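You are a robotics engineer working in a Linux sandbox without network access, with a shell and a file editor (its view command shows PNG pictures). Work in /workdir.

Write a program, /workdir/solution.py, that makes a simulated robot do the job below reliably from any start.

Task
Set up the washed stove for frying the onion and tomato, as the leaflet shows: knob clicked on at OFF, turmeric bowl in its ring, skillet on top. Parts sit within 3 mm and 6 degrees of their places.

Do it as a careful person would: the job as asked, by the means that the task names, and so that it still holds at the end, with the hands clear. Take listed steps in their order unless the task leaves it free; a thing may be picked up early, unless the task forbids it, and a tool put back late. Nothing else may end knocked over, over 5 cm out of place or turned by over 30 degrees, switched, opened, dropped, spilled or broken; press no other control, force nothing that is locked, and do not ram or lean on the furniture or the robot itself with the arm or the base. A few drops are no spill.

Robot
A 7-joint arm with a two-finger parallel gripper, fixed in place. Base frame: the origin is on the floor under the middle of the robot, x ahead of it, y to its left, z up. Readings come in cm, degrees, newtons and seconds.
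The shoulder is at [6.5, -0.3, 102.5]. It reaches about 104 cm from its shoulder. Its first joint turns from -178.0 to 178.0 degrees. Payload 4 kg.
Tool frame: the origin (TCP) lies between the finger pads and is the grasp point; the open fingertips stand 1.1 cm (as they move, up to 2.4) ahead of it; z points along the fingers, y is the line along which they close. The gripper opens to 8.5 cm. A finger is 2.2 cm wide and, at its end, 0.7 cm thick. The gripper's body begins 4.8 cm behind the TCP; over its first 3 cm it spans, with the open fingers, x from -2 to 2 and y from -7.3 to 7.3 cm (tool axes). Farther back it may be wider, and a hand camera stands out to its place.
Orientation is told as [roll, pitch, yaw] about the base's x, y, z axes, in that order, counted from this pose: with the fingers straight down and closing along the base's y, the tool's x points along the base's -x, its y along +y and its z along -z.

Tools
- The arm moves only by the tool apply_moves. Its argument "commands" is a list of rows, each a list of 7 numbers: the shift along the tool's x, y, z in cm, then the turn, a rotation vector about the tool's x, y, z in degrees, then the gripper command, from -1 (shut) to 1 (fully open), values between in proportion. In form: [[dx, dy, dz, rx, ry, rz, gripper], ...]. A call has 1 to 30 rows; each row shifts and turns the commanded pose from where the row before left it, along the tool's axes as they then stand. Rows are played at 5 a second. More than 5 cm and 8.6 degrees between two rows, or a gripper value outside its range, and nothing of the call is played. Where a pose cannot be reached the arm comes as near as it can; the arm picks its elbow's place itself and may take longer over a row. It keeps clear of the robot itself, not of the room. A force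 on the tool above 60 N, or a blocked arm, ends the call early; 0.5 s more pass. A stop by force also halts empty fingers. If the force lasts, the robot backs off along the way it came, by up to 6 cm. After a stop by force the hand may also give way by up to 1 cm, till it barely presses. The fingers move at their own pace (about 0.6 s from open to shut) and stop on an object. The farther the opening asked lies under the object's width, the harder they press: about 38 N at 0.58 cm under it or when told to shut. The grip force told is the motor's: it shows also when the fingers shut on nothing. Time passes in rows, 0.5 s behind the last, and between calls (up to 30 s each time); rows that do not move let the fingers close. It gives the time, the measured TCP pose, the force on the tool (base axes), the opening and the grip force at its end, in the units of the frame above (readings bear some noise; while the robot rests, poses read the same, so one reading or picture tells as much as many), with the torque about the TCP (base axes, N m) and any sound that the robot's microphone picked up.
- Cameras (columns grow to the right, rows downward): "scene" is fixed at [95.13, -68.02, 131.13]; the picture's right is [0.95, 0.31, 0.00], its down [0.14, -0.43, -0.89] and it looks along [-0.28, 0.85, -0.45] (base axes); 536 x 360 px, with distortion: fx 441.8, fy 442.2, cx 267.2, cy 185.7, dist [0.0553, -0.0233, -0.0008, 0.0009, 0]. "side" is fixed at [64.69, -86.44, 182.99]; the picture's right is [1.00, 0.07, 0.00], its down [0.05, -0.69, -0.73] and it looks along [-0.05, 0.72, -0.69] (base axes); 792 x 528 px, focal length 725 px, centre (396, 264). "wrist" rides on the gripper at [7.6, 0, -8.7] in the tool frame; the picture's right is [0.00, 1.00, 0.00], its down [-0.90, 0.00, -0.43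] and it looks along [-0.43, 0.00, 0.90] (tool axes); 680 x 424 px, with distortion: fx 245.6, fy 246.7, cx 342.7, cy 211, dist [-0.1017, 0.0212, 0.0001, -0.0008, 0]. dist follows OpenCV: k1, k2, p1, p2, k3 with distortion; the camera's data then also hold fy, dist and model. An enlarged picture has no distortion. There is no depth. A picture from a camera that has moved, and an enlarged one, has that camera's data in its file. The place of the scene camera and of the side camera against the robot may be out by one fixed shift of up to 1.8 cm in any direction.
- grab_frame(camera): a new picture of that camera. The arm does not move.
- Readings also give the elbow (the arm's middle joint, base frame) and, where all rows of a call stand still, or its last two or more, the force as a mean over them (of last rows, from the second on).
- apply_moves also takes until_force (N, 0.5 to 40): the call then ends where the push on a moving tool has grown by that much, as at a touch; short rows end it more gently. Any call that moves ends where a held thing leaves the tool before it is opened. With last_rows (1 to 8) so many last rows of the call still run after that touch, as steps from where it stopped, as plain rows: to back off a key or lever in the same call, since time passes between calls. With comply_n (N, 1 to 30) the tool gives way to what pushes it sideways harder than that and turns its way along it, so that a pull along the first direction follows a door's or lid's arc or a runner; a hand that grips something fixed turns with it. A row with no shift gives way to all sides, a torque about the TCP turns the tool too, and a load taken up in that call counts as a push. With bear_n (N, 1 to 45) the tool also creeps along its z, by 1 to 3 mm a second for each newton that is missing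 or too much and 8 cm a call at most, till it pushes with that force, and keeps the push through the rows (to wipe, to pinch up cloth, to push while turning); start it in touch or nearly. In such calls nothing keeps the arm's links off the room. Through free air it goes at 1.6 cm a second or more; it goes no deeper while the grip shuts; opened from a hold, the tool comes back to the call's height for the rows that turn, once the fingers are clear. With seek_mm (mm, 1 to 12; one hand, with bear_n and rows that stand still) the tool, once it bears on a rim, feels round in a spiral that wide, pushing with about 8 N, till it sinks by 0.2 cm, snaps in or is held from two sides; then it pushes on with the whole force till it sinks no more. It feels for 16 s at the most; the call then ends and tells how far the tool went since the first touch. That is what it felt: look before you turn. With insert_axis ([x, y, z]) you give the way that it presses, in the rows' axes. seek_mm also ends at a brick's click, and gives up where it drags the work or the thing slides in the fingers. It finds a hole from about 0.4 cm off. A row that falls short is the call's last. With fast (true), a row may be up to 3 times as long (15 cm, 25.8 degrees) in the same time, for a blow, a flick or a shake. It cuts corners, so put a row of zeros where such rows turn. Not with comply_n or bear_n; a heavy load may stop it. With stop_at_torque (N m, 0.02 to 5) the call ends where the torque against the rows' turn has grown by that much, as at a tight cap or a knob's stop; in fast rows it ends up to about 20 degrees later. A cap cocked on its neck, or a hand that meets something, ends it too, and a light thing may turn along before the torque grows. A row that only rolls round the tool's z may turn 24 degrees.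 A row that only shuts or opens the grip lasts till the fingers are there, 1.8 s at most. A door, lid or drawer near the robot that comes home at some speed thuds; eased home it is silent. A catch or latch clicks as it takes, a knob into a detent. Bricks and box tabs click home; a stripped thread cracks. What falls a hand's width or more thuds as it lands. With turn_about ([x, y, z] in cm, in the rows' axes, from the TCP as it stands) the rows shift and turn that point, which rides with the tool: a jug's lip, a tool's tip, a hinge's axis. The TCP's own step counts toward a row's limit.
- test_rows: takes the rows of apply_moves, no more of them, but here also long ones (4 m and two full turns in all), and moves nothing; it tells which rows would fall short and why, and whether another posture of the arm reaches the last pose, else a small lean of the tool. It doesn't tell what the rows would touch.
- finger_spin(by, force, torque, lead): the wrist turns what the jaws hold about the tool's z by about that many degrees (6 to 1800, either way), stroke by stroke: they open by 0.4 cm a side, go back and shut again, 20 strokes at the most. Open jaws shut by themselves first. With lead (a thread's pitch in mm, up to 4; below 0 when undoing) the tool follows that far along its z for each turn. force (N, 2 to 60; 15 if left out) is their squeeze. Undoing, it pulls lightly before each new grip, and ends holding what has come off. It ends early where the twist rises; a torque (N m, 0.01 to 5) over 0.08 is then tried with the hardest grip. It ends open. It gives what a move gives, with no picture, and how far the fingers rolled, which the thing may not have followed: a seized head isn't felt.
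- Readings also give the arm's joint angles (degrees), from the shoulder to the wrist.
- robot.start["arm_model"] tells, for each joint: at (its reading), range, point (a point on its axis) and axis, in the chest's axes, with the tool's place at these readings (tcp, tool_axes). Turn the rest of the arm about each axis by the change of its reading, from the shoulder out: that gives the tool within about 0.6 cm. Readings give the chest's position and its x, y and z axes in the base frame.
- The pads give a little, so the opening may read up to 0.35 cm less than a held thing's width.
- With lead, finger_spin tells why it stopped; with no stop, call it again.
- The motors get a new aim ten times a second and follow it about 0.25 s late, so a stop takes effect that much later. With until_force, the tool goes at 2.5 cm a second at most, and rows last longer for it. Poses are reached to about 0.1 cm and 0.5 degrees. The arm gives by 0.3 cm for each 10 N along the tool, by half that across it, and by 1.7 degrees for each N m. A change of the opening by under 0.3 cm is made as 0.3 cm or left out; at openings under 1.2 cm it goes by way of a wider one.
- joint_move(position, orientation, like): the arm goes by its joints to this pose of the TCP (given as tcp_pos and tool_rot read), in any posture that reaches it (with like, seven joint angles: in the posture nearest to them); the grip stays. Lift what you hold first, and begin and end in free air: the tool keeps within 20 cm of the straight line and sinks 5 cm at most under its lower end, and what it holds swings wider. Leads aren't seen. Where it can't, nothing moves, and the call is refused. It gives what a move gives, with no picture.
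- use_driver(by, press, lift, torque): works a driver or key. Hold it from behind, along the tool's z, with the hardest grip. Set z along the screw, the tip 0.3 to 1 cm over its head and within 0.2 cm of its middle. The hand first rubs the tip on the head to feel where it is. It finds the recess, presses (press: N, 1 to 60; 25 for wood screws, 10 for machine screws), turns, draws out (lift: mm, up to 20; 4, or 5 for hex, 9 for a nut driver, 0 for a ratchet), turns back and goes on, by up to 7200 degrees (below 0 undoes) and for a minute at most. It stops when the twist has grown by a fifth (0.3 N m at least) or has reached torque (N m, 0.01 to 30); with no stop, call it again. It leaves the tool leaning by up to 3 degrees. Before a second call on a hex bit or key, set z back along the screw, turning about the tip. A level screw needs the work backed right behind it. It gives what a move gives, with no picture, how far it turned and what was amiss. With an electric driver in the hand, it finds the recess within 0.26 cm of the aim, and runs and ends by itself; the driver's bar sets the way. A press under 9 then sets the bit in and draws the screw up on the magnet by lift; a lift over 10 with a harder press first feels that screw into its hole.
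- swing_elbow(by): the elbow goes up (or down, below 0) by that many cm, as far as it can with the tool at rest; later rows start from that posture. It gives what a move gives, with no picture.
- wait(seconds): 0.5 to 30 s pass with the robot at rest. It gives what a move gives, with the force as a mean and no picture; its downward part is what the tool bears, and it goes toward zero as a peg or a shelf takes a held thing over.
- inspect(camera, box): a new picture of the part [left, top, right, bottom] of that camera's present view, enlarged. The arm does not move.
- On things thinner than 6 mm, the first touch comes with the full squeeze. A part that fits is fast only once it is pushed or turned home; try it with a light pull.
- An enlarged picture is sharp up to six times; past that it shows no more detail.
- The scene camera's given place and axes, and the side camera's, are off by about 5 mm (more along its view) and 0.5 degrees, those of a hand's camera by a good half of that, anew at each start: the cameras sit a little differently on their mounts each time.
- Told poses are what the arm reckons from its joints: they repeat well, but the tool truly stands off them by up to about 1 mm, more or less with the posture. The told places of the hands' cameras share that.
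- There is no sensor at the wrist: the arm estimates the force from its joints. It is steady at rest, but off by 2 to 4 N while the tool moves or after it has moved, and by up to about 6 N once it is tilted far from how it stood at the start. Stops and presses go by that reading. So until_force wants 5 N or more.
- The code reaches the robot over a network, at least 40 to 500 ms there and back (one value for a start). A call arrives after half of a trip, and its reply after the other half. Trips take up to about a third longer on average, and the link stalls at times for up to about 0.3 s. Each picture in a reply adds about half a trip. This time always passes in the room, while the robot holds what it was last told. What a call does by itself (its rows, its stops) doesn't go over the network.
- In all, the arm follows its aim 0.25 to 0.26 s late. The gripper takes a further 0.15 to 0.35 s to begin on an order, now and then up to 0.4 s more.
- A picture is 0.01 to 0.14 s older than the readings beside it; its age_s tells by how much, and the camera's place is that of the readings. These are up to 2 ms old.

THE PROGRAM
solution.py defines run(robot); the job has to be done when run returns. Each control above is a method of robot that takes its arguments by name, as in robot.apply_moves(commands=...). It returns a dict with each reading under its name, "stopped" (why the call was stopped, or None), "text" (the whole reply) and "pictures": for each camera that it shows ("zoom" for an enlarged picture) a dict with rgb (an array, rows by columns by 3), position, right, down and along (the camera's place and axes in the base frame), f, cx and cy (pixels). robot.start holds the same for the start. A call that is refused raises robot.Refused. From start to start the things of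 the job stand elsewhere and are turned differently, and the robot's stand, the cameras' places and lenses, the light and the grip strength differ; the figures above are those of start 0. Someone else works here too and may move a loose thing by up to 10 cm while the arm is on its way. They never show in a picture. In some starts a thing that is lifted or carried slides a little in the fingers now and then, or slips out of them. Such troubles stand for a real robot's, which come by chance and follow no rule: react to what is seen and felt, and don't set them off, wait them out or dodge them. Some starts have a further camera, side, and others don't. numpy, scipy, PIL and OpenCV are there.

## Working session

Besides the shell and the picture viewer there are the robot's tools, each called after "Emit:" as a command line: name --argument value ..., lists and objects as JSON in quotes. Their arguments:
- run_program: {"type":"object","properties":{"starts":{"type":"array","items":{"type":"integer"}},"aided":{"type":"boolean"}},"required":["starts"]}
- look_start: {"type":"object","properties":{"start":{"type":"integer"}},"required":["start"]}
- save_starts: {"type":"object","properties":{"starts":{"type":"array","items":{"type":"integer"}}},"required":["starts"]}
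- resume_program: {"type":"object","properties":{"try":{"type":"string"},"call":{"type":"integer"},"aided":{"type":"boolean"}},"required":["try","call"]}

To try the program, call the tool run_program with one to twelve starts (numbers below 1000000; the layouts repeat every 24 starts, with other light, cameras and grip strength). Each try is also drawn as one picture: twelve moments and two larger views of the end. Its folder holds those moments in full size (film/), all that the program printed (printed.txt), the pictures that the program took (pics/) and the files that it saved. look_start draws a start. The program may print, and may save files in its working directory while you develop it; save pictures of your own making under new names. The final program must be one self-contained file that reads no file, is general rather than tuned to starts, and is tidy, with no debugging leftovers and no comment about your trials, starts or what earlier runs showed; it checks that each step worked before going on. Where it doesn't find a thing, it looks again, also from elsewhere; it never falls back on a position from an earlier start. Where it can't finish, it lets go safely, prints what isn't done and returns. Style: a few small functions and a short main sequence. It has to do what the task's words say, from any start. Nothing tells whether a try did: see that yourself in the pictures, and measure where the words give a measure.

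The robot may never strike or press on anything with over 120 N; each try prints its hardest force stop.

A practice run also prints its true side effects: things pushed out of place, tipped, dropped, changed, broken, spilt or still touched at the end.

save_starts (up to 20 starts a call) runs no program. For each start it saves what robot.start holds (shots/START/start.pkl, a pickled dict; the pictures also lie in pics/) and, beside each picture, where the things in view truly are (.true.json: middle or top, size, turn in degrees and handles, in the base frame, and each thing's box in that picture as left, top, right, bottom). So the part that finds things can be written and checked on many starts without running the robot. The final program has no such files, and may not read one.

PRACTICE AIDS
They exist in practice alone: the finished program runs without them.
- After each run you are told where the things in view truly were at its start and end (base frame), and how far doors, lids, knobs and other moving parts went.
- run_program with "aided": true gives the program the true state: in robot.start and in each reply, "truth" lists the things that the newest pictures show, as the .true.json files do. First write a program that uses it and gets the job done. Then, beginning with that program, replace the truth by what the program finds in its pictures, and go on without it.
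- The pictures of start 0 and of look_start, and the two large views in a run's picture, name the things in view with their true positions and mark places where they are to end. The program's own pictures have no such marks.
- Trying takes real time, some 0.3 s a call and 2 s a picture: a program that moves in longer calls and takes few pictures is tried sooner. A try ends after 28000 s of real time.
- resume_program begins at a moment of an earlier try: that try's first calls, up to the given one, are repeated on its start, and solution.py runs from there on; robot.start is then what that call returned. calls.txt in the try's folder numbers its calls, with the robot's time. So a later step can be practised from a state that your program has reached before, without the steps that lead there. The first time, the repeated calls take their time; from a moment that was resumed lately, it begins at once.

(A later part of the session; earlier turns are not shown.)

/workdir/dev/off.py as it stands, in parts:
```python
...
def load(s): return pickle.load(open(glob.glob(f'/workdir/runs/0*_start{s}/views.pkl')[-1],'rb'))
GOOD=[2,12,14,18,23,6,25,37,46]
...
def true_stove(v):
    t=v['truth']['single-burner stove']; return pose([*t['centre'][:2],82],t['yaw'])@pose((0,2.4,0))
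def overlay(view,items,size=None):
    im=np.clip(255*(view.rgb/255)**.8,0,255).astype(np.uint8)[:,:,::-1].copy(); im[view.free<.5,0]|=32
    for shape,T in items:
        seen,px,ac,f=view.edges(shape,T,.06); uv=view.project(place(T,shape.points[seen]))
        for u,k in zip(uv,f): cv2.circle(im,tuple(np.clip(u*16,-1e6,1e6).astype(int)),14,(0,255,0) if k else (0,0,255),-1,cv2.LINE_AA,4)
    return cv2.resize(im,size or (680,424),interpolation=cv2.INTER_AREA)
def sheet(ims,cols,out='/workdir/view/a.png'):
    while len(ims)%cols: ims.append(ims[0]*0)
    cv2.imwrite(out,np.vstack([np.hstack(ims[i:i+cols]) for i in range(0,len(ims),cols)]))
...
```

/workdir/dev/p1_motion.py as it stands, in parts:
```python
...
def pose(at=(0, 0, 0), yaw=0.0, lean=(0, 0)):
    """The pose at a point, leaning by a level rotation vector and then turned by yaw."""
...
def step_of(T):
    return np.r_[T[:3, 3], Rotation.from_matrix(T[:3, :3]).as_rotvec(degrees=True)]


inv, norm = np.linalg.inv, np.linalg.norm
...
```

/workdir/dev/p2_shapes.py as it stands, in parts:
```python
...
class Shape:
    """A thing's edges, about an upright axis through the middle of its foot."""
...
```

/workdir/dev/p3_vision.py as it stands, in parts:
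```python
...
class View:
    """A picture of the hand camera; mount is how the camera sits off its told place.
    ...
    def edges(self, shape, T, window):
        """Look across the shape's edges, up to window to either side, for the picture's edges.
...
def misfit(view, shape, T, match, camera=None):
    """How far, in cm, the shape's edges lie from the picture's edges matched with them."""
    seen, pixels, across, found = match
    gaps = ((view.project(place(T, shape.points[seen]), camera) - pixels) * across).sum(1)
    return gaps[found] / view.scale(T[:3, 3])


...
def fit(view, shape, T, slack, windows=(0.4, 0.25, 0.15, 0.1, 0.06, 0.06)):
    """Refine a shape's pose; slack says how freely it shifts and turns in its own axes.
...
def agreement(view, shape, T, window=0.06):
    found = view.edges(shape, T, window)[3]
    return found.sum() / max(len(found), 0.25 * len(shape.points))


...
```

View /workdir/view/a.png

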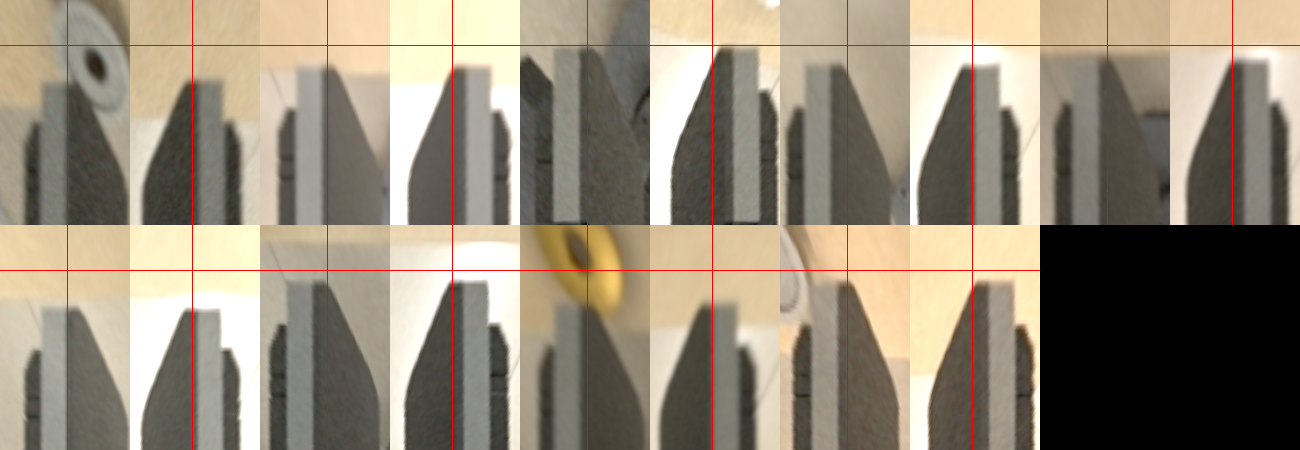

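```bash
cd /workdir; ls; ls dev; cat dev/p1_motion.py
```

```text
dev
pics
runs
shots
solution.py
start0
view
ba.py
ba3.pkl
cal.pkl
e1.py
e2.py
e3.py
e4.py
lib0.py
mont.py
off.py
p1_motion.py
p2_shapes.py
p3_vision.py
rz.py
t1.py
t2.py
t3.py
t4.py
views1.pkl
views3.pkl
vis0.py
"""Set the washed stove up as its leaflet shows.

Order: drip ring, burner head, flame ring, flame spreader, pronged stand, knob, bowl, skillet.
Each part is found with the hand camera by fitting its edges, gripped, measured again in the
fingers, put on its seat and checked there.  Lengths are in cm, angles in degrees, and a pose
is a 4 x 4 matrix in the base frame.
"""
from dataclasses import dataclass, field

import cv2
import numpy as np
from scipy.optimize import least_squares
from scipy.spatial.transform import Rotation


# ---------------------------------------------------------------- poses

def pose(at=(0, 0, 0), yaw=0.0, lean=(0, 0)):
    """The pose at a point, leaning by a level rotation vector and then turned by yaw."""
    T = np.eye(4)
    T[:3, :3] = (Rotation.from_rotvec([0, 0, yaw], degrees=True)
                 * Rotation.from_rotvec([*lean, 0], degrees=True)).as_matrix()
    T[:3, 3] = at
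    return T


def angles(T):
    """The yaw and lean of a pose."""
    turn = Rotation.from_matrix(T[:3, :3])
    _, _, z, w = turn.as_quat()
    yaw = wrap(np.degrees(2 * np.arctan2(z, w)))
    rest = Rotation.from_rotvec([0, 0, -yaw], degrees=True) * turn
    return yaw, rest.as_rotvec(degrees=True)[:2]


def wrap(angle, period=360):
    return (angle + period / 2) % period - period / 2


def place(T, points):
    return np.asarray(points, float) @ T[:3, :3].T + T[:3, 3]


def shifted(T, by):
    return pose(by) @ T


def nudge(step):
    """The pose of a small step: a shift and a rotation vector."""
    T = pose(step[:3])
    T[:3, :3] = Rotation.from_rotvec(step[3:], degrees=True).as_matrix()
    return T


def step_of(T):
    return np.r_[T[:3, 3], Rotation.from_matrix(T[:3, :3]).as_rotvec(degrees=True)]


inv, norm = np.linalg.inv, np.linalg.norm
DOWN = np.diag([1.0, -1, -1, 1])    # fingers down, camera on the +x side


# ---------------------------------------------------------------- arm

WRIST = 30.95       # from the wrist's centre to the TCP
REACH = 72.2        # from the shoulder to the wrist's centre, elbow still a little bent
OPEN = 8.5
TOLD_ZERO = np.diag([-1.0, 1, -1])      # the tool's axes when tool_rot reads zero
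CAMERA = np.array([[0, -0.903, -0.430, 7.6], [1, 0, 0, 0], [0, -0.430, 0.903, -8.7], [0, 0, 0, 1]])
CAMERA_LEAN = 25.5  # the hand leans this much when its camera looks straight down


def finger_tip(gap):
    """How far the fingertips stand ahead of the TCP at this opening."""
    return np.sqrt(5.75 ** 2 - (gap / 2 - 0.55) ** 2) - 3.3


class Arm:
    """Moves the tool from its measured pose along smooth paths round the shoulder."""

    def __init__(self, robot):
        self.robot, self.grip = robot, 1.0
        self.shoulder = np.add(robot.start["chest position"], robot.start["arm_model"]["point"][1])
        self.read(robot.start)

    def read(self, reply):
        self.reply, self.gap = reply, reply["finger_gap"]
        self.tool = pose(reply["tcp_pos"])
        self.tool[:3, :3] = Rotation.from_euler("xyz", reply["tool_rot"], degrees=True).as_matrix() @ TOLD_ZERO
        return reply

    def bearing(self, point):
        return np.degrees(np.arctan2(point[1] - self.shoulder[1], point[0] - self.shoulder[0]))

    def polar(self, T):
        """Radius, bearing, height, heading against the bearing, and lean of a tool pose."""
        yaw, lean = angles(T @ DOWN)
        bearing = self.bearing(T[:3, 3])
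        radius = norm(T[:2, 3] - self.shoulder[:2])
        return np.array([radius, bearing, T[2, 3], wrap(yaw - bearing), *lean])

    def from_polar(self, q):
        a = np.radians(q[1])
        at = [self.shoulder[0] + q[0] * np.cos(a), self.shoulder[1] + q[0] * np.sin(a), q[2]]
        return pose(at, q[1] + q[3], q[4:]) @ DOWN

    def stretch(self, T):
        return norm(place(T, (0, 0, -WRIST)) - self.shoulder)

    def reaches(self, T):
        return 29 < self.stretch(T) < REACH and abs(self.polar(T)[3]) < 140

    def drawn_in(self, T):
        """The pose, brought level towards the shoulder as far as the reach requires."""
        wrist = place(T, (0, 0, -WRIST)) - self.shoulder
        room = np.sqrt(max(REACH ** 2 - wrist[2] ** 2, 1))
        return shifted(T, np.r_[wrist[:2] * min(0, room / norm(wrist[:2]) - 1), 0])

    def rows(self, goals, speed):
        """Rows through the goals, easing in and out of each leg."""
        rows, here, a = [], self.tool, self.polar(self.tool)
        last_joint = self.reply["joint angles"][6]
        a[3] = last_joint + wrap(a[3] - last_joint)
        for goal in goals:
            b = self.polar(goal)
            d = b - a
            length = norm([d[0], np.radians(d[1]) * max(a[0], b[0]), d[2]])
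            turn = abs(d[1] + d[3]) + norm(d[4:])
            count = int(np.ceil(max(length / (speed / 5), turn / min(8, speed / 2), 1)))
            pace = np.r_[0.3, 0.7, np.ones(count - 2), 0.7, 0.3] if count > 2 else np.ones(count)
            for part in np.cumsum(pace) / pace.sum():
                there = self.from_polar(a + d * part)
                rows.append([*map(float, step_of(inv(here) @ there)), self.grip])
                here = there
            a = b
        return rows

    def move(self, *goals, speed=20, touch=None):
        """Go through the goals; False if the arm was stopped or fell short."""
        rows = self.rows(goals, speed) + [[0.0] * 6 + [self.grip]]
        guard = {"until_force": touch} if touch else {}
        for i in range(0, len(rows), 30):
            if self.read(self.robot.apply_moves(commands=rows[i:i + 30], **guard))["stopped"]:
                self.rest()
                return False
        if self.miss(goals[-1]) > 0.3:
            self.rest()
        return self.miss(goals[-1]) < 1.0

    def unfold(self, goal):
        """Go through free air to the goal, ending with the elbow up and the wrist untwisted."""
        turn = Rotation.from_matrix(goal[:3, :3] @ TOLD_ZERO).as_euler("xyz", degrees=True)
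        try:
            self.read(self.robot.joint_move(position=goal[:3, 3].tolist(), orientation=turn.tolist(),
                                            like=[float(self.bearing(goal[:3, 3])), 10, 0, 95, 0, 50, 0]))
        except self.robot.Refused:
            pass
        return self.miss(goal) < 1.0 or self.move(goal)

    def miss(self, goal):
        step = step_of(inv(self.tool) @ goal)
        return max(norm(step[:3]), norm(step[3:]) / 5)

    def settle(self, goal):
        """Take out what a move has left of the way to the goal."""
        for _ in range(2):
            if self.miss(goal) > 0.06:
                self.move(goal, speed=5)

    def rest(self):
        return self.read(self.robot.wait(seconds=0.5))

    def jaws(self, gap):
        self.grip = float(np.clip(2 * gap / OPEN - 1, -1, 1))
        self.read(self.robot.apply_moves(commands=[[0.0] * 6 + [self.grip]]))
```

```bash
cd /workdir/dev; cat p2_shapes.py; cat p3_vision.py
```

```text
# ---------------------------------------------------------------- shapes

def box_lines(x0, x1, y0, y1, z):
    corners = [(x0, y0, z), (x1, y0, z), (x1, y1, z), (x0, y1, z)]
    return list(zip(corners, corners[1:] + corners[:1]))


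@dataclass(eq=False)
class Shape:
    """A thing's edges, about an upright axis through the middle of its foot."""
    name: str
    section: list                   # outline (radius, height) of its round body
    rings: list                     # its round edges: (radius, height[, x, y])
    lines: list = field(default_factory=list)
    period: float = 0               # it looks the same after this turn; 0 if it is round

    def __post_init__(self):
        points, tangents = [], []
        for r, z, *centre in self.rings:
            a = np.linspace(0, 2 * np.pi, int(np.clip(20 * r, 16, 100)), endpoint=False)
            x, y = centre or (0, 0)
            points.append(np.c_[x + r * np.cos(a), y + r * np.sin(a), z + 0 * a])
            tangents.append(np.c_[-np.sin(a), np.cos(a), 0 * a])
        for a, b in np.array(self.lines, float):
            count = int(np.clip(4 * norm(b - a), 3, 30))
            points.append(a + (b - a) * np.linspace(0.1, 0.9, count)[:, None])
            tangents.append(np.tile((b - a) / norm(b - a), (count, 1)))
        self.points, self.tangents = np.vstack(points), np.vstack(tangents)
        self.radius, self.height = np.max(self.section, axis=0)
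        self.solid = np.zeros((300, 600), np.float32)
        cv2.fillPoly(self.solid, [np.round(np.multiply(self.section, 50)).astype(np.int32)], 1)
        self.solid = cv2.erode(self.solid, np.ones((3, 3)))

    def in_sight(self, eye):
        """Which edge points the round body itself does not hide from an eye."""
        rays = eye - self.points
        rays /= norm(rays, axis=1, keepdims=True)
        way = self.points[:, None] + rays[:, None] * np.geomspace(0.12, 5, 24)[:, None]
        return sample(self.solid, 50 * np.stack([norm(way[..., :2], axis=2), way[..., 2]], -1)).max(1) < 0.5


SPINDLE, BOWL_RING = (8.2, -14.3), (-8.2, -14.0)
STOVE = Shape(
    "stove", [(1.3, 0), (3.4, 0), (3.4, 0.55), (3.1, 0.85), (1.55, 0.85), (1.3, 0.55)],
    [(7.6, 0), (8.2, 0), (3.1, 0.85), (3.4, 0.55), (1.55, 0.85), (1.3, 0.55),
     (2.6, 0, *BOWL_RING), (3.1, 0, *BOWL_RING), (2.2, 0, *SPINDLE)],
    box_lines(-13, 13, -18.5, 11.5, -0.2) + box_lines(6.9, 9.5, -11.75, -10.65, 0)
    + box_lines(6.9, 9.5, -17.95, -16.85, 0) + box_lines(3.1, 5.7, -14.85, -13.75, 0), 360)


# ---------------------------------------------------------------- pictures

GRID = 0.125        # cell of a plan view


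def hand_boxes(gap):
    """Corners of convex pieces that enclose the hand, in the tool frame."""
    tip, half = finger_tip(gap), gap / 2
    pieces = [[(1.15, half, tip), (1.15, half + 0.75, tip), (1.15, half + 1.5, tip - 2.5),
               (1.15, half, tip - 4), (1.15, half + 1.5, tip - 4)],
              [(1.4, half + 0.2, tip - 3.6), (1.4, half + 2, tip - 3.6), (2, half + 3.1, tip - 5.6),
               (2, half - 0.6, tip - 5.2), (2, 0.6, -7.8), (2, 5.6 + 0.2 * gap, -7.8)],
              [(2, 0, -4.8), (2, 3.2, -4.8), (3.8, 0, -7.8), (3, 3.8, -7.8)]]
    return [np.array([(sx * x, side * y, z) for x, y, z in piece for sx in (1, -1)])
            for piece in pieces for side in (1, -1)]


class View:
    """A picture of the hand camera; mount is how the camera sits off its told place.

    The hand is masked out, unless gap is None.
    """

    def __init__(self, picture, tool, gap, mount):
        self.lens, self.rgb, self.tool = picture, picture["rgb"].astype(np.float32), tool
        self.told = pose(picture["position"])
        axes = np.column_stack([picture["right"], picture["down"], picture["along"]])
        self.told[:3, :3] = Rotation.from_matrix(axes).as_matrix()
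        self.camera = self.told @ mount
        self.tone = cv2.GaussianBlur(16 * np.sqrt(self.rgb + 4), (0, 0), 1.0)
        self.free = np.ones(self.rgb.shape[:2], np.float32)
        for box in hand_boxes(gap) if gap is not None else ():
            ribs = np.vstack([(box[:, None] * k + box * (1 - k)).reshape(-1, 3) for k in (0.25, 0.5)])
            outline = np.clip(self.project(place(tool, ribs)), -5000, 5000).astype(np.int32)
            cv2.fillConvexPoly(self.free, cv2.convexHull(outline), 0)
        margin = 2 * int(picture["f"] / 120) + 1
        self.free = cv2.erode(self.free, np.ones((margin, margin)), borderValue=0)

    def project(self, points, camera=None):
        local = place(inv(self.camera if camera is None else camera), points)
        x, y = (np.clip(local[..., i] / np.maximum(local[..., 2], 0.1), -3, 3) for i in (0, 1))
        if "dist" in self.lens:
            (k1, k2, p1, p2, _), r2 = self.lens["dist"], x * x + y * y
            k = 1 + k1 * r2 + k2 * r2 * r2
            x, y = (x * k + 2 * p1 * x * y + p2 * (r2 + 2 * x * x),
                    y * k + 2 * p2 * x * y + p1 * (r2 + 2 * y * y))
        f = self.lens["f"]
        return np.stack([x * f + self.lens["cx"], y * self.lens.get("fy", f) + self.lens["cy"]], -1) - 0.5

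    def scale(self, point):
        """Pixels per cm at a point."""
        return self.lens["f"] / max(place(inv(self.camera), point)[2], 1)

    def plan(self, centre, half, height):
        """The colours on a level plane round centre, and where it is in sight."""
        x, y = np.meshgrid(*[np.arange(-half, half, GRID)] * 2)
        pixels = self.project(np.stack([x + centre[0], y + centre[1], 0 * x + height], -1))
        blur = max(0.5, 0.45 * GRID * self.scale([*centre[:2], height]))
        return sample(cv2.GaussianBlur(self.rgb, (0, 0), blur), pixels), sample(self.free, pixels)

    def edges(self, shape, T, window):
        """Look across the shape's edges, up to window to either side, for the picture's edges.

        Gives the indices of the edge points in sight, the pixels found for them, the
        directions looked in, and whether an edge running the right way was found.
        """
        points, tangents = place(T, shape.points), shape.tangents @ T[:3, :3].T
        pixels = self.project(points)
        seen = np.flatnonzero((sample(self.free, pixels[None])[0] > 0.5)
                              & shape.in_sight(place(inv(T), self.camera[:3, 3])))
        if not len(seen):
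            return seen, np.zeros((0, 2)), np.zeros((0, 2)), np.zeros(0, bool)
        pixels = pixels[seen]
        along = self.project(points[seen] + 0.01 * tangents[seen]) - pixels
        along /= norm(along, axis=1, keepdims=True) + 1e-9
        across = along[:, ::-1] * (1, -1)
        reach = max(1.5, window * self.scale(T[:3, 3]))
        offsets = np.arange(-np.ceil(reach) - 1, np.ceil(reach) + 1.1, 0.5)
        line = pixels[:, None] + across[:, None] * offsets[:, None]
        strips = np.array([sample(self.tone, line + k * along[:, None]) for k in (-2, 0, 2)])
        rise = norm(strips.mean(0)[:, 2:] - strips.mean(0)[:, :-2], axis=2)
        drift = norm(strips[2] - strips[0], axis=2)[:, 1:-1] / 4
        before, here, after, offsets = rise[:, :-2], rise[:, 1:-1], rise[:, 2:], offsets[2:-2]
        peaks = (here >= before) & (here > after) & (here > 1.2 + 2 * drift[:, 1:-1])
        best = np.argmax(peaks * np.sqrt(here) * np.exp(-(offsets / reach) ** 2), axis=1)
        a, b, c, found = (m[np.arange(len(best)), best] for m in (before, here, after, peaks))
        offset = offsets[best] + np.clip(0.25 * (a - c) / np.minimum(a - 2 * b + c, -1e-6), -0.25, 0.25)
        return seen, pixels + across * offset[:, None], across, found & (abs(offset) <= reach)


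def sample(image, pixels):
    pixels = pixels.astype(np.float32)
    return cv2.remap(image, pixels[..., 0], pixels[..., 1], cv2.INTER_LINEAR)


def misfit(view, shape, T, match, camera=None):
    """How far, in cm, the shape's edges lie from the picture's edges matched with them."""
    seen, pixels, across, found = match
    gaps = ((view.project(place(T, shape.points[seen]), camera) - pixels) * across).sum(1)
    return gaps[found] / view.scale(T[:3, 3])


def solve(errors, slack, start, window):
    """The values, within about slack of zero, that make the errors least; outliers count little."""
    def weighed(x):
        e = errors(x * slack) / (0.3 * window)
        return np.r_[np.sign(e) * np.sqrt(np.log1p(e * e)) * 0.5, x]
    return slack * least_squares(weighed, start / slack, method="lm", max_nfev=12 * (len(slack) + 1)).x


def fit(view, shape, T, slack, windows=(0.4, 0.25, 0.15, 0.1, 0.06, 0.06)):
    """Refine a shape's pose; slack says how freely it shifts and turns in its own axes.

    Gives the pose and the share of its edges in sight that the picture bears out.
    """
    slack, step = np.maximum(slack, 1e-4) * (1, 1, 1, 1, 1, bool(shape.period) + 1e-4), np.zeros(6)
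    for window in windows:
        match = view.edges(shape, T @ nudge(step), window)
        step = solve(lambda s: misfit(view, shape, T @ nudge(s), match), slack, step, window)
    T = T @ nudge(step)
    return T, agreement(view, shape, T)


def agreement(view, shape, T, window=0.06):
    found = view.edges(shape, T, window)[3]
    return found.sum() / max(len(found), 0.25 * len(shape.points))


def best_yaw(view, shape, T):
    """The pose, turned about its own axis to where the picture agrees with it best."""
    turns = [T @ pose(yaw=a) for a in np.arange(0, shape.period, 3)] or [T]
    return max(turns, key=lambda turned: agreement(view, shape, turned, 0.25))


def calibrate(views, stove):
    """The camera's mount and the stove's pose that fit all views of the stove."""
    slack = np.r_[[0.25] * 6, 1, 1, 1, 0.02, 0.02, 2, [0.01] * 3 * len(views)]

    def camera(i, x):
        return shifted(views[i].told @ nudge(x[:6]), x[12 + 3 * i:15 + 3 * i])

    x = np.zeros(len(slack))
    own = [fit(view, STOVE, stove, (1, 1, 0.5, 0.4, 0.4, 1), (0.7, 0.5, 0.3, 0.2, 0.1))[0] for view in views]
    matches = [view.edges(STOVE, T, 0.08) for view, T in zip(views, own)]
    for window in (0.4, 0.1):
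        x = solve(lambda x: np.concatenate([misfit(view, STOVE, stove @ nudge(x[6:12]), matches[i], camera(i, x))
                                            for i, view in enumerate(views)]), slack, x, window)
    return nudge(x[:6]), stove @ nudge(x[6:12])
```

```bash
cd /workdir/dev; cat off.py; cat e4.py; cat t4.py
```

```text
import pickle,glob,sys,time
exec(''.join(open('/workdir/dev/'+f).read() for f in ('p1_motion.py','p2_shapes.py','p3_vision.py')))
def load(s): return pickle.load(open(glob.glob(f'/workdir/runs/0*_start{s}/views.pkl')[-1],'rb'))
GOOD=[2,12,14,18,23,6,25,37,46]
def mk(v,mount=np.eye(4)): return View(v['pic'],v['tool'],v['gap'],mount)
def true_stove(v):
    t=v['truth']['single-burner stove']; return pose([*t['centre'][:2],82],t['yaw'])@pose((0,2.4,0))
def overlay(view,items,size=None):
    im=np.clip(255*(view.rgb/255)**.8,0,255).astype(np.uint8)[:,:,::-1].copy(); im[view.free<.5,0]|=32
    for shape,T in items:
        seen,px,ac,f=view.edges(shape,T,.06); uv=view.project(place(T,shape.points[seen]))
        for u,k in zip(uv,f): cv2.circle(im,tuple(np.clip(u*16,-1e6,1e6).astype(int)),14,(0,255,0) if k else (0,0,255),-1,cv2.LINE_AA,4)
    return cv2.resize(im,size or (680,424),interpolation=cv2.INTER_AREA)
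def sheet(ims,cols,out='/workdir/view/a.png'):
    while len(ims)%cols: ims.append(ims[0]*0)
    cv2.imwrite(out,np.vstack([np.hstack(ims[i:i+cols]) for i in range(0,len(ims),cols)]))
np.set_printoptions(suppress=True,linewidth=170,precision=2)
import pickle
def cam_pose(at,heading,lean=0):
    R=pose(yaw=heading,lean=(0,-(CAMERA_LEAN+lean)))@DOWN
    return shifted(R,np.array(at)-place(R,CAMERA[:3,3]))
def run(robot):
    A=Arm(robot); out=[]; truth={}
    def snap(name,P=None,rad=0):
        if P is None: r=robot.grab_frame(camera='wrist')
        else:
            X=place(inv(A.tool@CAMERA),P); u=X[:2]/X[2]; r2=u@u; u=u*(1-.1017*r2+.0212*r2*r2)*246+[342.7,211]; h=rad/X[2]*246
            r=robot.inspect(camera='wrist',box=[int(max(0,u[0]-h*1.3)),int(max(0,u[1]-h)),int(min(680,u[0]+h*1.3)),int(min(424,u[1]+h))])
        for t in r['truth']: truth[t['name']]=t
        out.append(dict(name=name,pic=list(r['pictures'].values())[0],tool=A.tool,gap=A.gap,truth=dict(truth)))
    def go(T):
        ok=A.move(T); ok or print('short',A.polar(T).round())
    for t in robot.start['truth']: truth[t['name']]=t
    c=robot.start['pictures']['scene']; aim=c['position']+c['along']*(82-c['position'][2])/c['along'][2]; b=A.bearing(aim)
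    go(cam_pose([6.5+50*np.cos(np.radians(b)),50*np.sin(np.radians(b)),124],b)); snap('first')
    t=truth['single-burner stove']; S=pose([*t['centre'][:2],82],t['yaw'])@pose((0,2.35,0)); h=t['yaw']+90
    go(cam_pose(place(S,(0,-18,40)),h)); snap('wide'); snap('left',place(S,(-33,-3,-8)),27); snap('right',place(S,(33,-3,-8)),27); snap('stove',place(S,(0,-3.5,0)),16)
    for at,dh,lean in [((9,-10,27),65,0),((-12,-6,26),-90,-5),((0,3,25),0,-22),((4,-26,24),-10,25)]:
        go(cam_pose(place(S,at),h+dh,lean)); snap('stove',place(S,(0,-3.5,0)),19)
    for n in ['burner head','flame ring','flame spreader','gas knob','pronged stand','turmeric bowl','drip ring','onion skillet']:
        P=np.array(truth[n]['centre']); big=truth[n]['size'][0]>10
        T=A.drawn_in(cam_pose(P+[0,0,32 if big else 27],A.bearing(P)))
        go(T); snap('near '+n,P,14 if n!='onion skillet' else 24); P=np.array(truth[n]['centre'])
        snap(n,P,truth[n]['size'][0]*.55+1)
    pickle.dump(out,open('views.pkl','wb'))
from off import *
def fshape(a,b,c,d):
    L=[]
    for s in(1,-1): L+=[((1.1,s*a,c),(1.1,s*a,d)),((1.1,s*b,c),(1.1,s*b,d))]*2+[((1.1,s*a,c),(1.1,s*b,c)),((1.1,s*a,d),(1.1,s*b,d))]*4
    return Shape('f',[(0,0),(.01,0),(0,.01)],[],L,360)
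C={}
for s in GOOD:
    V=load(s); C[s]=calibrate([mk(v) for v in V if v['name']=='stove'],true_stove(V[1]))
pickle.dump(C,open('cal.pkl','wb'))
g=np.array([4.385,4.88,.58,-2.85]); ims=[]
for it in range(3):
    F=fshape(*g); obs=[]
    for s in GOOD:
        V=load(s); v=V[7]; w=View(v['pic'],v['tool'],None,C[s][0])
        best=max(((agreement(w,F,w.tool@pose((dx,dy,dz)),.08),dx,dy,dz) for dx in np.arange(-.3,.31,.1) for dy in(-.1,0,.1) for dz in (-.15,0,.15)))
        T,q=fit(w,F,w.tool@pose(best[1:]),(.5,.5,.5,0,0,0),(.12,.1,.06,.06)); d=step_of(inv(w.tool)@T)[:3]
        obs.append((w,T,w.edges(F,T,.08),d))
        if it==2: print(s,d,round(q,2),step_of(inv(true_stove(V[1]))@C[s][1])[:3]); ims.append(overlay(w,[(F,T)])[200:400,130:550])
    def res(x):
        F=fshape(*x[:4]); D=x[4:].reshape(-1,3)
        return np.concatenate([misfit(w,F,w.tool@pose(D[i]),m) for i,(w,T,m,d) in enumerate(obs)]+[D.mean(0)*10])
    r=least_squares(res,np.r_[g,np.ravel([o[3] for o in obs])],loss='soft_l1',f_scale=.02); g=r.x[:4]; print(g,np.median(abs(r.fun)))
sheet(ims,3)
```

```bash
cd /workdir/dev; cat > s1.py <<'E'
from off import *
V=load(14)
for i,v in enumerate(V): print(i,v['name'],v['pic']['rgb'].shape,round(v['pic']['f']),list(v['pic'].keys()) if i in(0,2) else '')
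ims=[cv2.resize(V[i]['pic']['rgb'][:,:,::-1],(680,424)) for i in (0,1,2,3,4,7)]
sheet(ims,2)
print(V[1]['truth'])
E
python3 s1.py
```

```text
0 first (424, 680, 3) 246 ['position', 'right', 'down', 'along', 'f', 'cx', 'cy', 'fy', 'dist', 'model', 'age_s', 'rgb']
1 wide (424, 680, 3) 246 
2 left (423, 680, 3) 338 ['position', 'right', 'down', 'along', 'f', 'cx', 'cy', 'age_s', 'rgb']
3 right (423, 680, 3) 336 
4 stove (423, 680, 3) 491 
5 stove (423, 680, 3) 322 
6 stove (423, 680, 3) 299 
7 stove (423, 680, 3) 256 
8 stove (423, 680, 3) 318 
9 near burner head (423, 680, 3) 377 
10 burner head (423, 680, 3) 1384 
11 near flame ring (423, 680, 3) 380 
12 flame ring (423, 680, 3) 1363 
13 near flame spreader (423, 680, 3) 381 
14 flame spreader (423, 680, 3) 2174 
15 near gas knob (423, 680, 3) 379 
16 gas knob (423, 680, 3) 1858 
17 near pronged stand (423, 680, 3) 458 
18 pronged stand (423, 680, 3) 613 
19 near turmeric bowl (423, 680, 3) 380 
20 turmeric bowl (423, 680, 3) 1365 
21 near drip ring (423, 680, 3) 458 
22 drip ring (423, 680, 3) 740 
23 near onion skillet (423, 680, 3) 250 
24 onion skillet (423, 680, 3) 310 
{'single-burner stove': {'name': 'single-burner stove', 'centre': [52.2, 25.8, 78.6], 'size': [26.0, 32.2, 9.2], 'yaw': -36.0, 'tilt': 0, 'foot_top_z': [74.0, 83.2]}, 'drip ring': {'name': 'drip ring', 'centre': [72.0, -11.3, 74.7], 'size': [14.4, 14.4, 1.5], 'yaw': 79.0, 'tilt': 0, 'foot_top_z': [74.0, 75.5]}, 'burner head': {'name': 'burner head', 'centre': [7.2, 53.7, 75.8], 'size': [5.6, 5.6, 3.6], 'yaw': -35.0, 'tilt': 0, 'foot_top_z': [74.0, 77.6]}, 'flame ring': {'name': 'flame ring', 'centre': [24.0, 43.4, 74.7], 'size': [5.8, 5.8, 1.5], 'yaw': 40.0, 'tilt': 0, 'foot_top_z': [74.0, 75.5]}, 'flame spreader': {'name': 'flame spreader', 'centre':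 [23.7, 66.5, 74.8], 'size': [3.0, 3.0, 1.6], 'yaw': -178.0, 'tilt': 0, 'foot_top_z': [74.0, 75.6]}, 'pronged stand': {'name': 'pronged stand', 'centre': [38.1, 57.2, 76.7], 'size': [17.6, 17.6, 5.5], 'yaw': -130.0, 'tilt': 0, 'foot_top_z': [74.0, 79.5]}, 'turmeric bowl': {'name': 'turmeric bowl', 'centre': [57.5, -0.1, 75.3], 'size': [5.8, 5.8, 2.6], 'yaw': -134.0, 'tilt': 0, 'foot_top_z': [74.0, 76.6]}, 'onion skillet': {'name': 'onion skillet', 'centre': [88.0, 9.9, 76.8], 'size': [34.3, 19.8, 5.6], 'yaw': -42.0, 'tilt': 0, 'foot_top_z': [74.0, 79.6], 'handles': [[95.2, 3.4, 77.7]]}, 'gas knob': {'name': 'gas knob', 'centre': [16.0, 47.4, 75.3], 'size': [3.8, 3.8, 2.6], 'yaw': -175.0, 'tilt': 0, 'foot_top_z': [74.0, 76.6]}}
```

View /workdir/view/a.png

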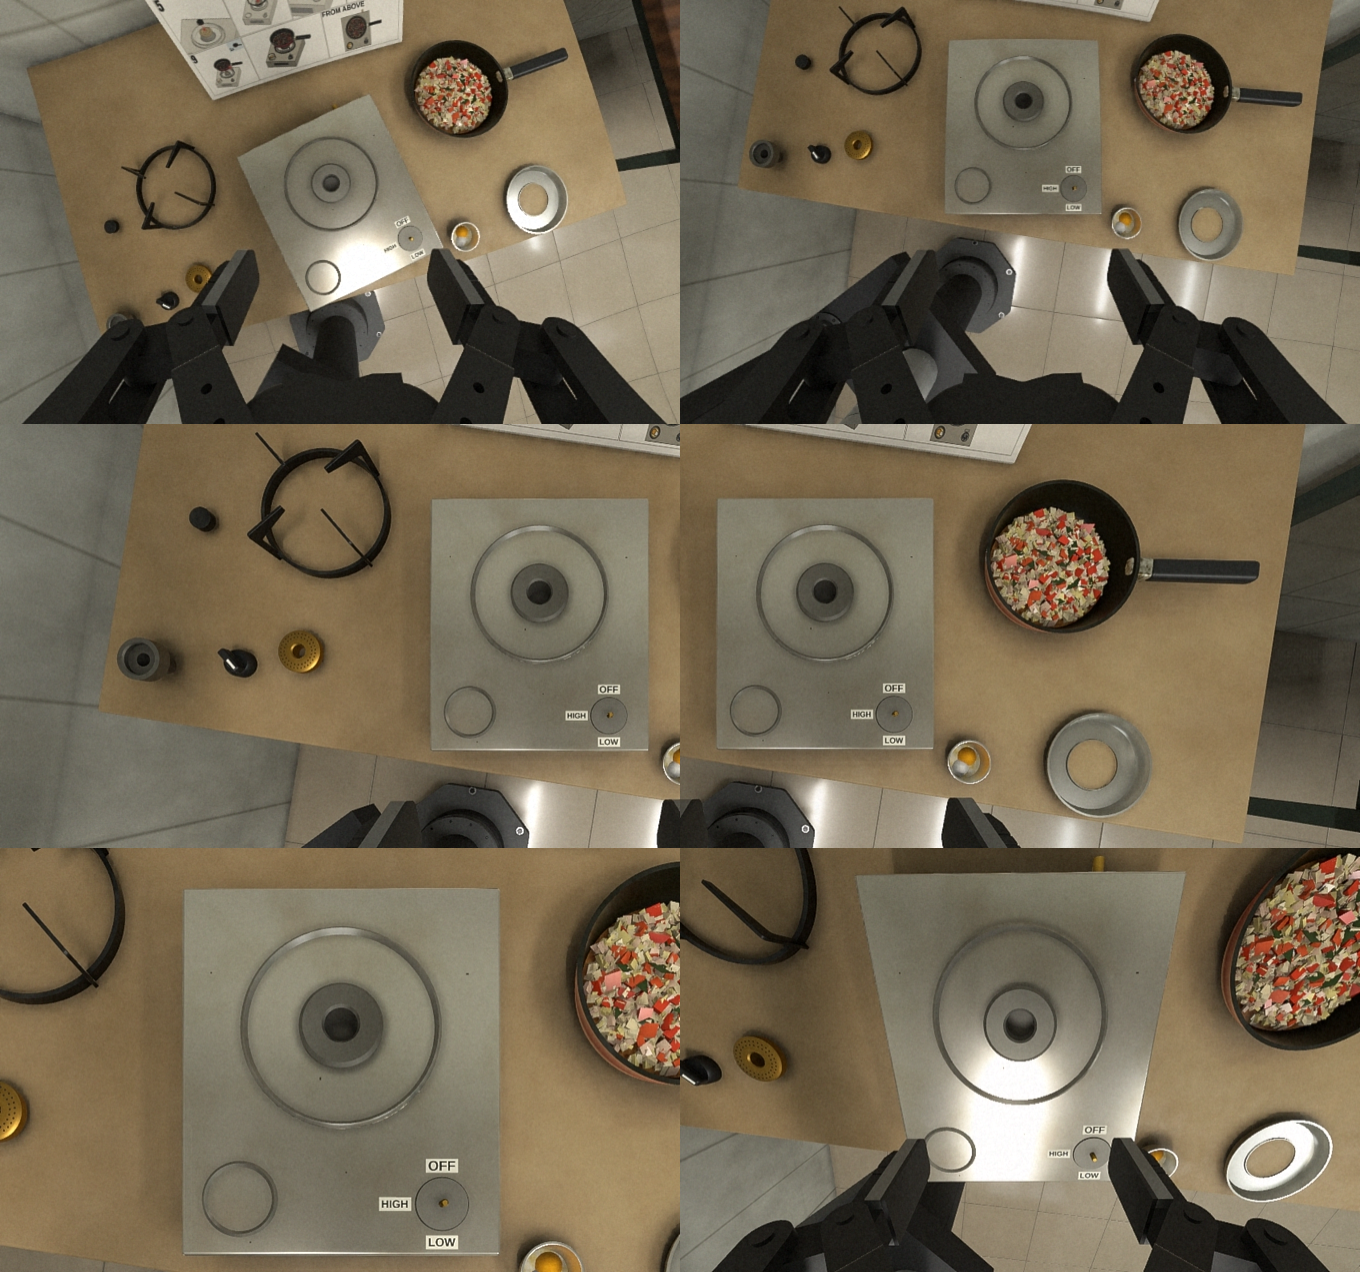

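View /workdir/start0/pics/000_side.png

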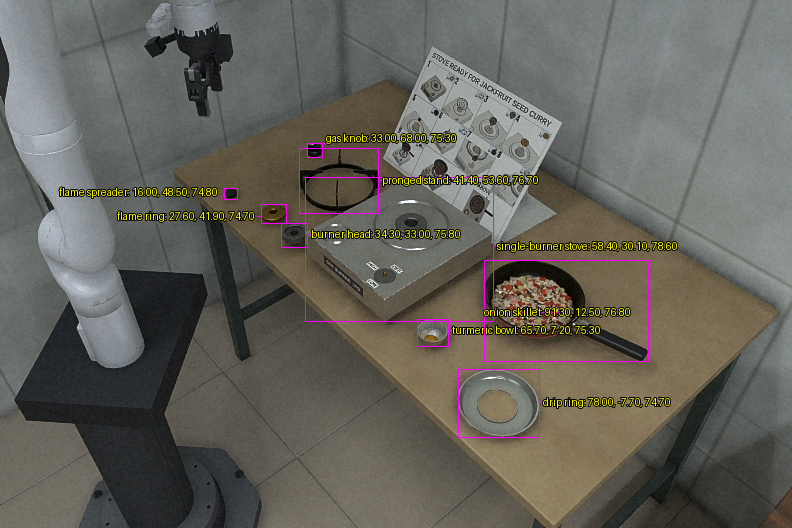

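```bash
cd /workdir/dev; cat > t4.py <<'E'
from off import *
def fshape(a,b,c,d):
    def mkl(a,b,c,d):
        L=[]
        for s in(1,-1): L+=[((1.1,s*a,c),(1.1,s*a,d)),((1.1,s*b,c),(1.1,s*b,d))]*2+[((1.1,s*a,c),(1.1,s*b,c)),((1.1,s*a,d),(1.1,s*b,d))]*4
        return np.array(L)
    L0=mkl(4.385,4.88,.58,-2.85)
    F=Shape('f',[(0,0),(.01,0),(0,.01)],[],L0.tolist(),360)
    P=[]
    for (p0,q0),(p,q) in zip(L0,mkl(a,b,c,d)):
        n=int(np.clip(4*norm(q0-p0),3,30)); P.append(p+(q-p)*np.linspace(.1,.9,n)[:,None])
    F.points=np.vstack(P); return F
C=pickle.load(open('cal.pkl','rb'))
g=np.array([4.385,4.88,.58,-2.85]); ims=[]
for it in range(3):
    F=fshape(*g); obs=[]
    for s in GOOD:
        V=load(s); v=V[7]; w=View(v['pic'],v['tool'],None,C[s][0])
        best=max(((agreement(w,F,w.tool@pose((dx,dy,dz)),.08),dx,dy,dz) for dx in np.arange(-.3,.31,.1) for dy in(-.1,0,.1) for dz in (-.15,0,.15)))
        T,q=fit(w,F,w.tool@pose(best[1:]),(.5,.5,.5,0,0,0),(.12,.1,.06,.06)); d=step_of(inv(w.tool)@T)[:3]
        obs.append((w,T,w.edges(F,T,.08),d))
        if it==2: print(s,d,round(q,2),step_of(inv(true_stove(V[1]))@C[s][1])[:3],step_of(C[s][0])); ims.append(overlay(w,[(F,T)])[200:400,130:550])
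    def res(x):
        F=fshape(*x[:4]); D=x[4:].reshape(-1,3)
        return np.concatenate([misfit(w,F,w.tool@pose(D[i]),m) for i,(w,T,m,d) in enumerate(obs)]+[D.mean(0)*10])
    r=least_squares(res,np.r_[g,np.ravel([o[3] for o in obs])],loss='soft_l1',f_scale=.02); g=r.x[:4]; print(g,np.median(abs(r.fun)))
sheet(ims,3)
E
python3 t4.py
```

```text
[ 4.44  4.97  0.7  -2.71] 0.005128536795245265
[ 4.44  4.97  0.7  -2.71] 0.005578304127405965
2 [-0.14  0.04 -0.02] 0.92 [ 0.09 -0.08  0.03] [ 0.21 -0.    0.18  0.08  0.06 -0.09]
12 [ 0.04  0.06 -0.11] 0.95 [0.08 0.06 0.07] [-0.05  0.09 -0.57  0.12  0.08 -0.41]
14 [0.18 0.06 0.04] 0.97 [ 0.13  0.24 -0.08] [ 0.09  0.05  0.09 -0.07 -0.31  0.35]
18 [ 0.03 -0.15 -0.02] 0.86 [-0.24  0.05  0.04] [ 0.07  0.02 -0.84 -0.14  0.15 -0.32]
23 [-0.   -0.07  0.04] 0.88 [-0.01  0.01 -0.05] [ 0.1   0.05 -1.18  0.22 -0.11  0.23]
6 [-0.19  0.01 -0.01] 0.92 [-0.02 -0.12 -0.03] [ 0.23  0.14 -0.24  0.33 -0.    0.03]
25 [ 0.11 -0.05  0.03] 0.92 [-0.14  0.11  0.03] [ 0.31  0.11 -0.03  0.12 -0.04 -0.14]
37 [-0.14 -0.14 -0.01] 0.89 [-0.11 -0.05  0.  ] [ 0.42  0.05 -0.13 -0.1   0.06 -0.25]
46 [0.12 0.03 0.05] 0.95 [-0.    0.18  0.01] [-0.01  0.12 -0.8  -0.08  0.01  0.01]
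[ 4.44  4.97  0.7  -2.71] 0.005322832852729006
```

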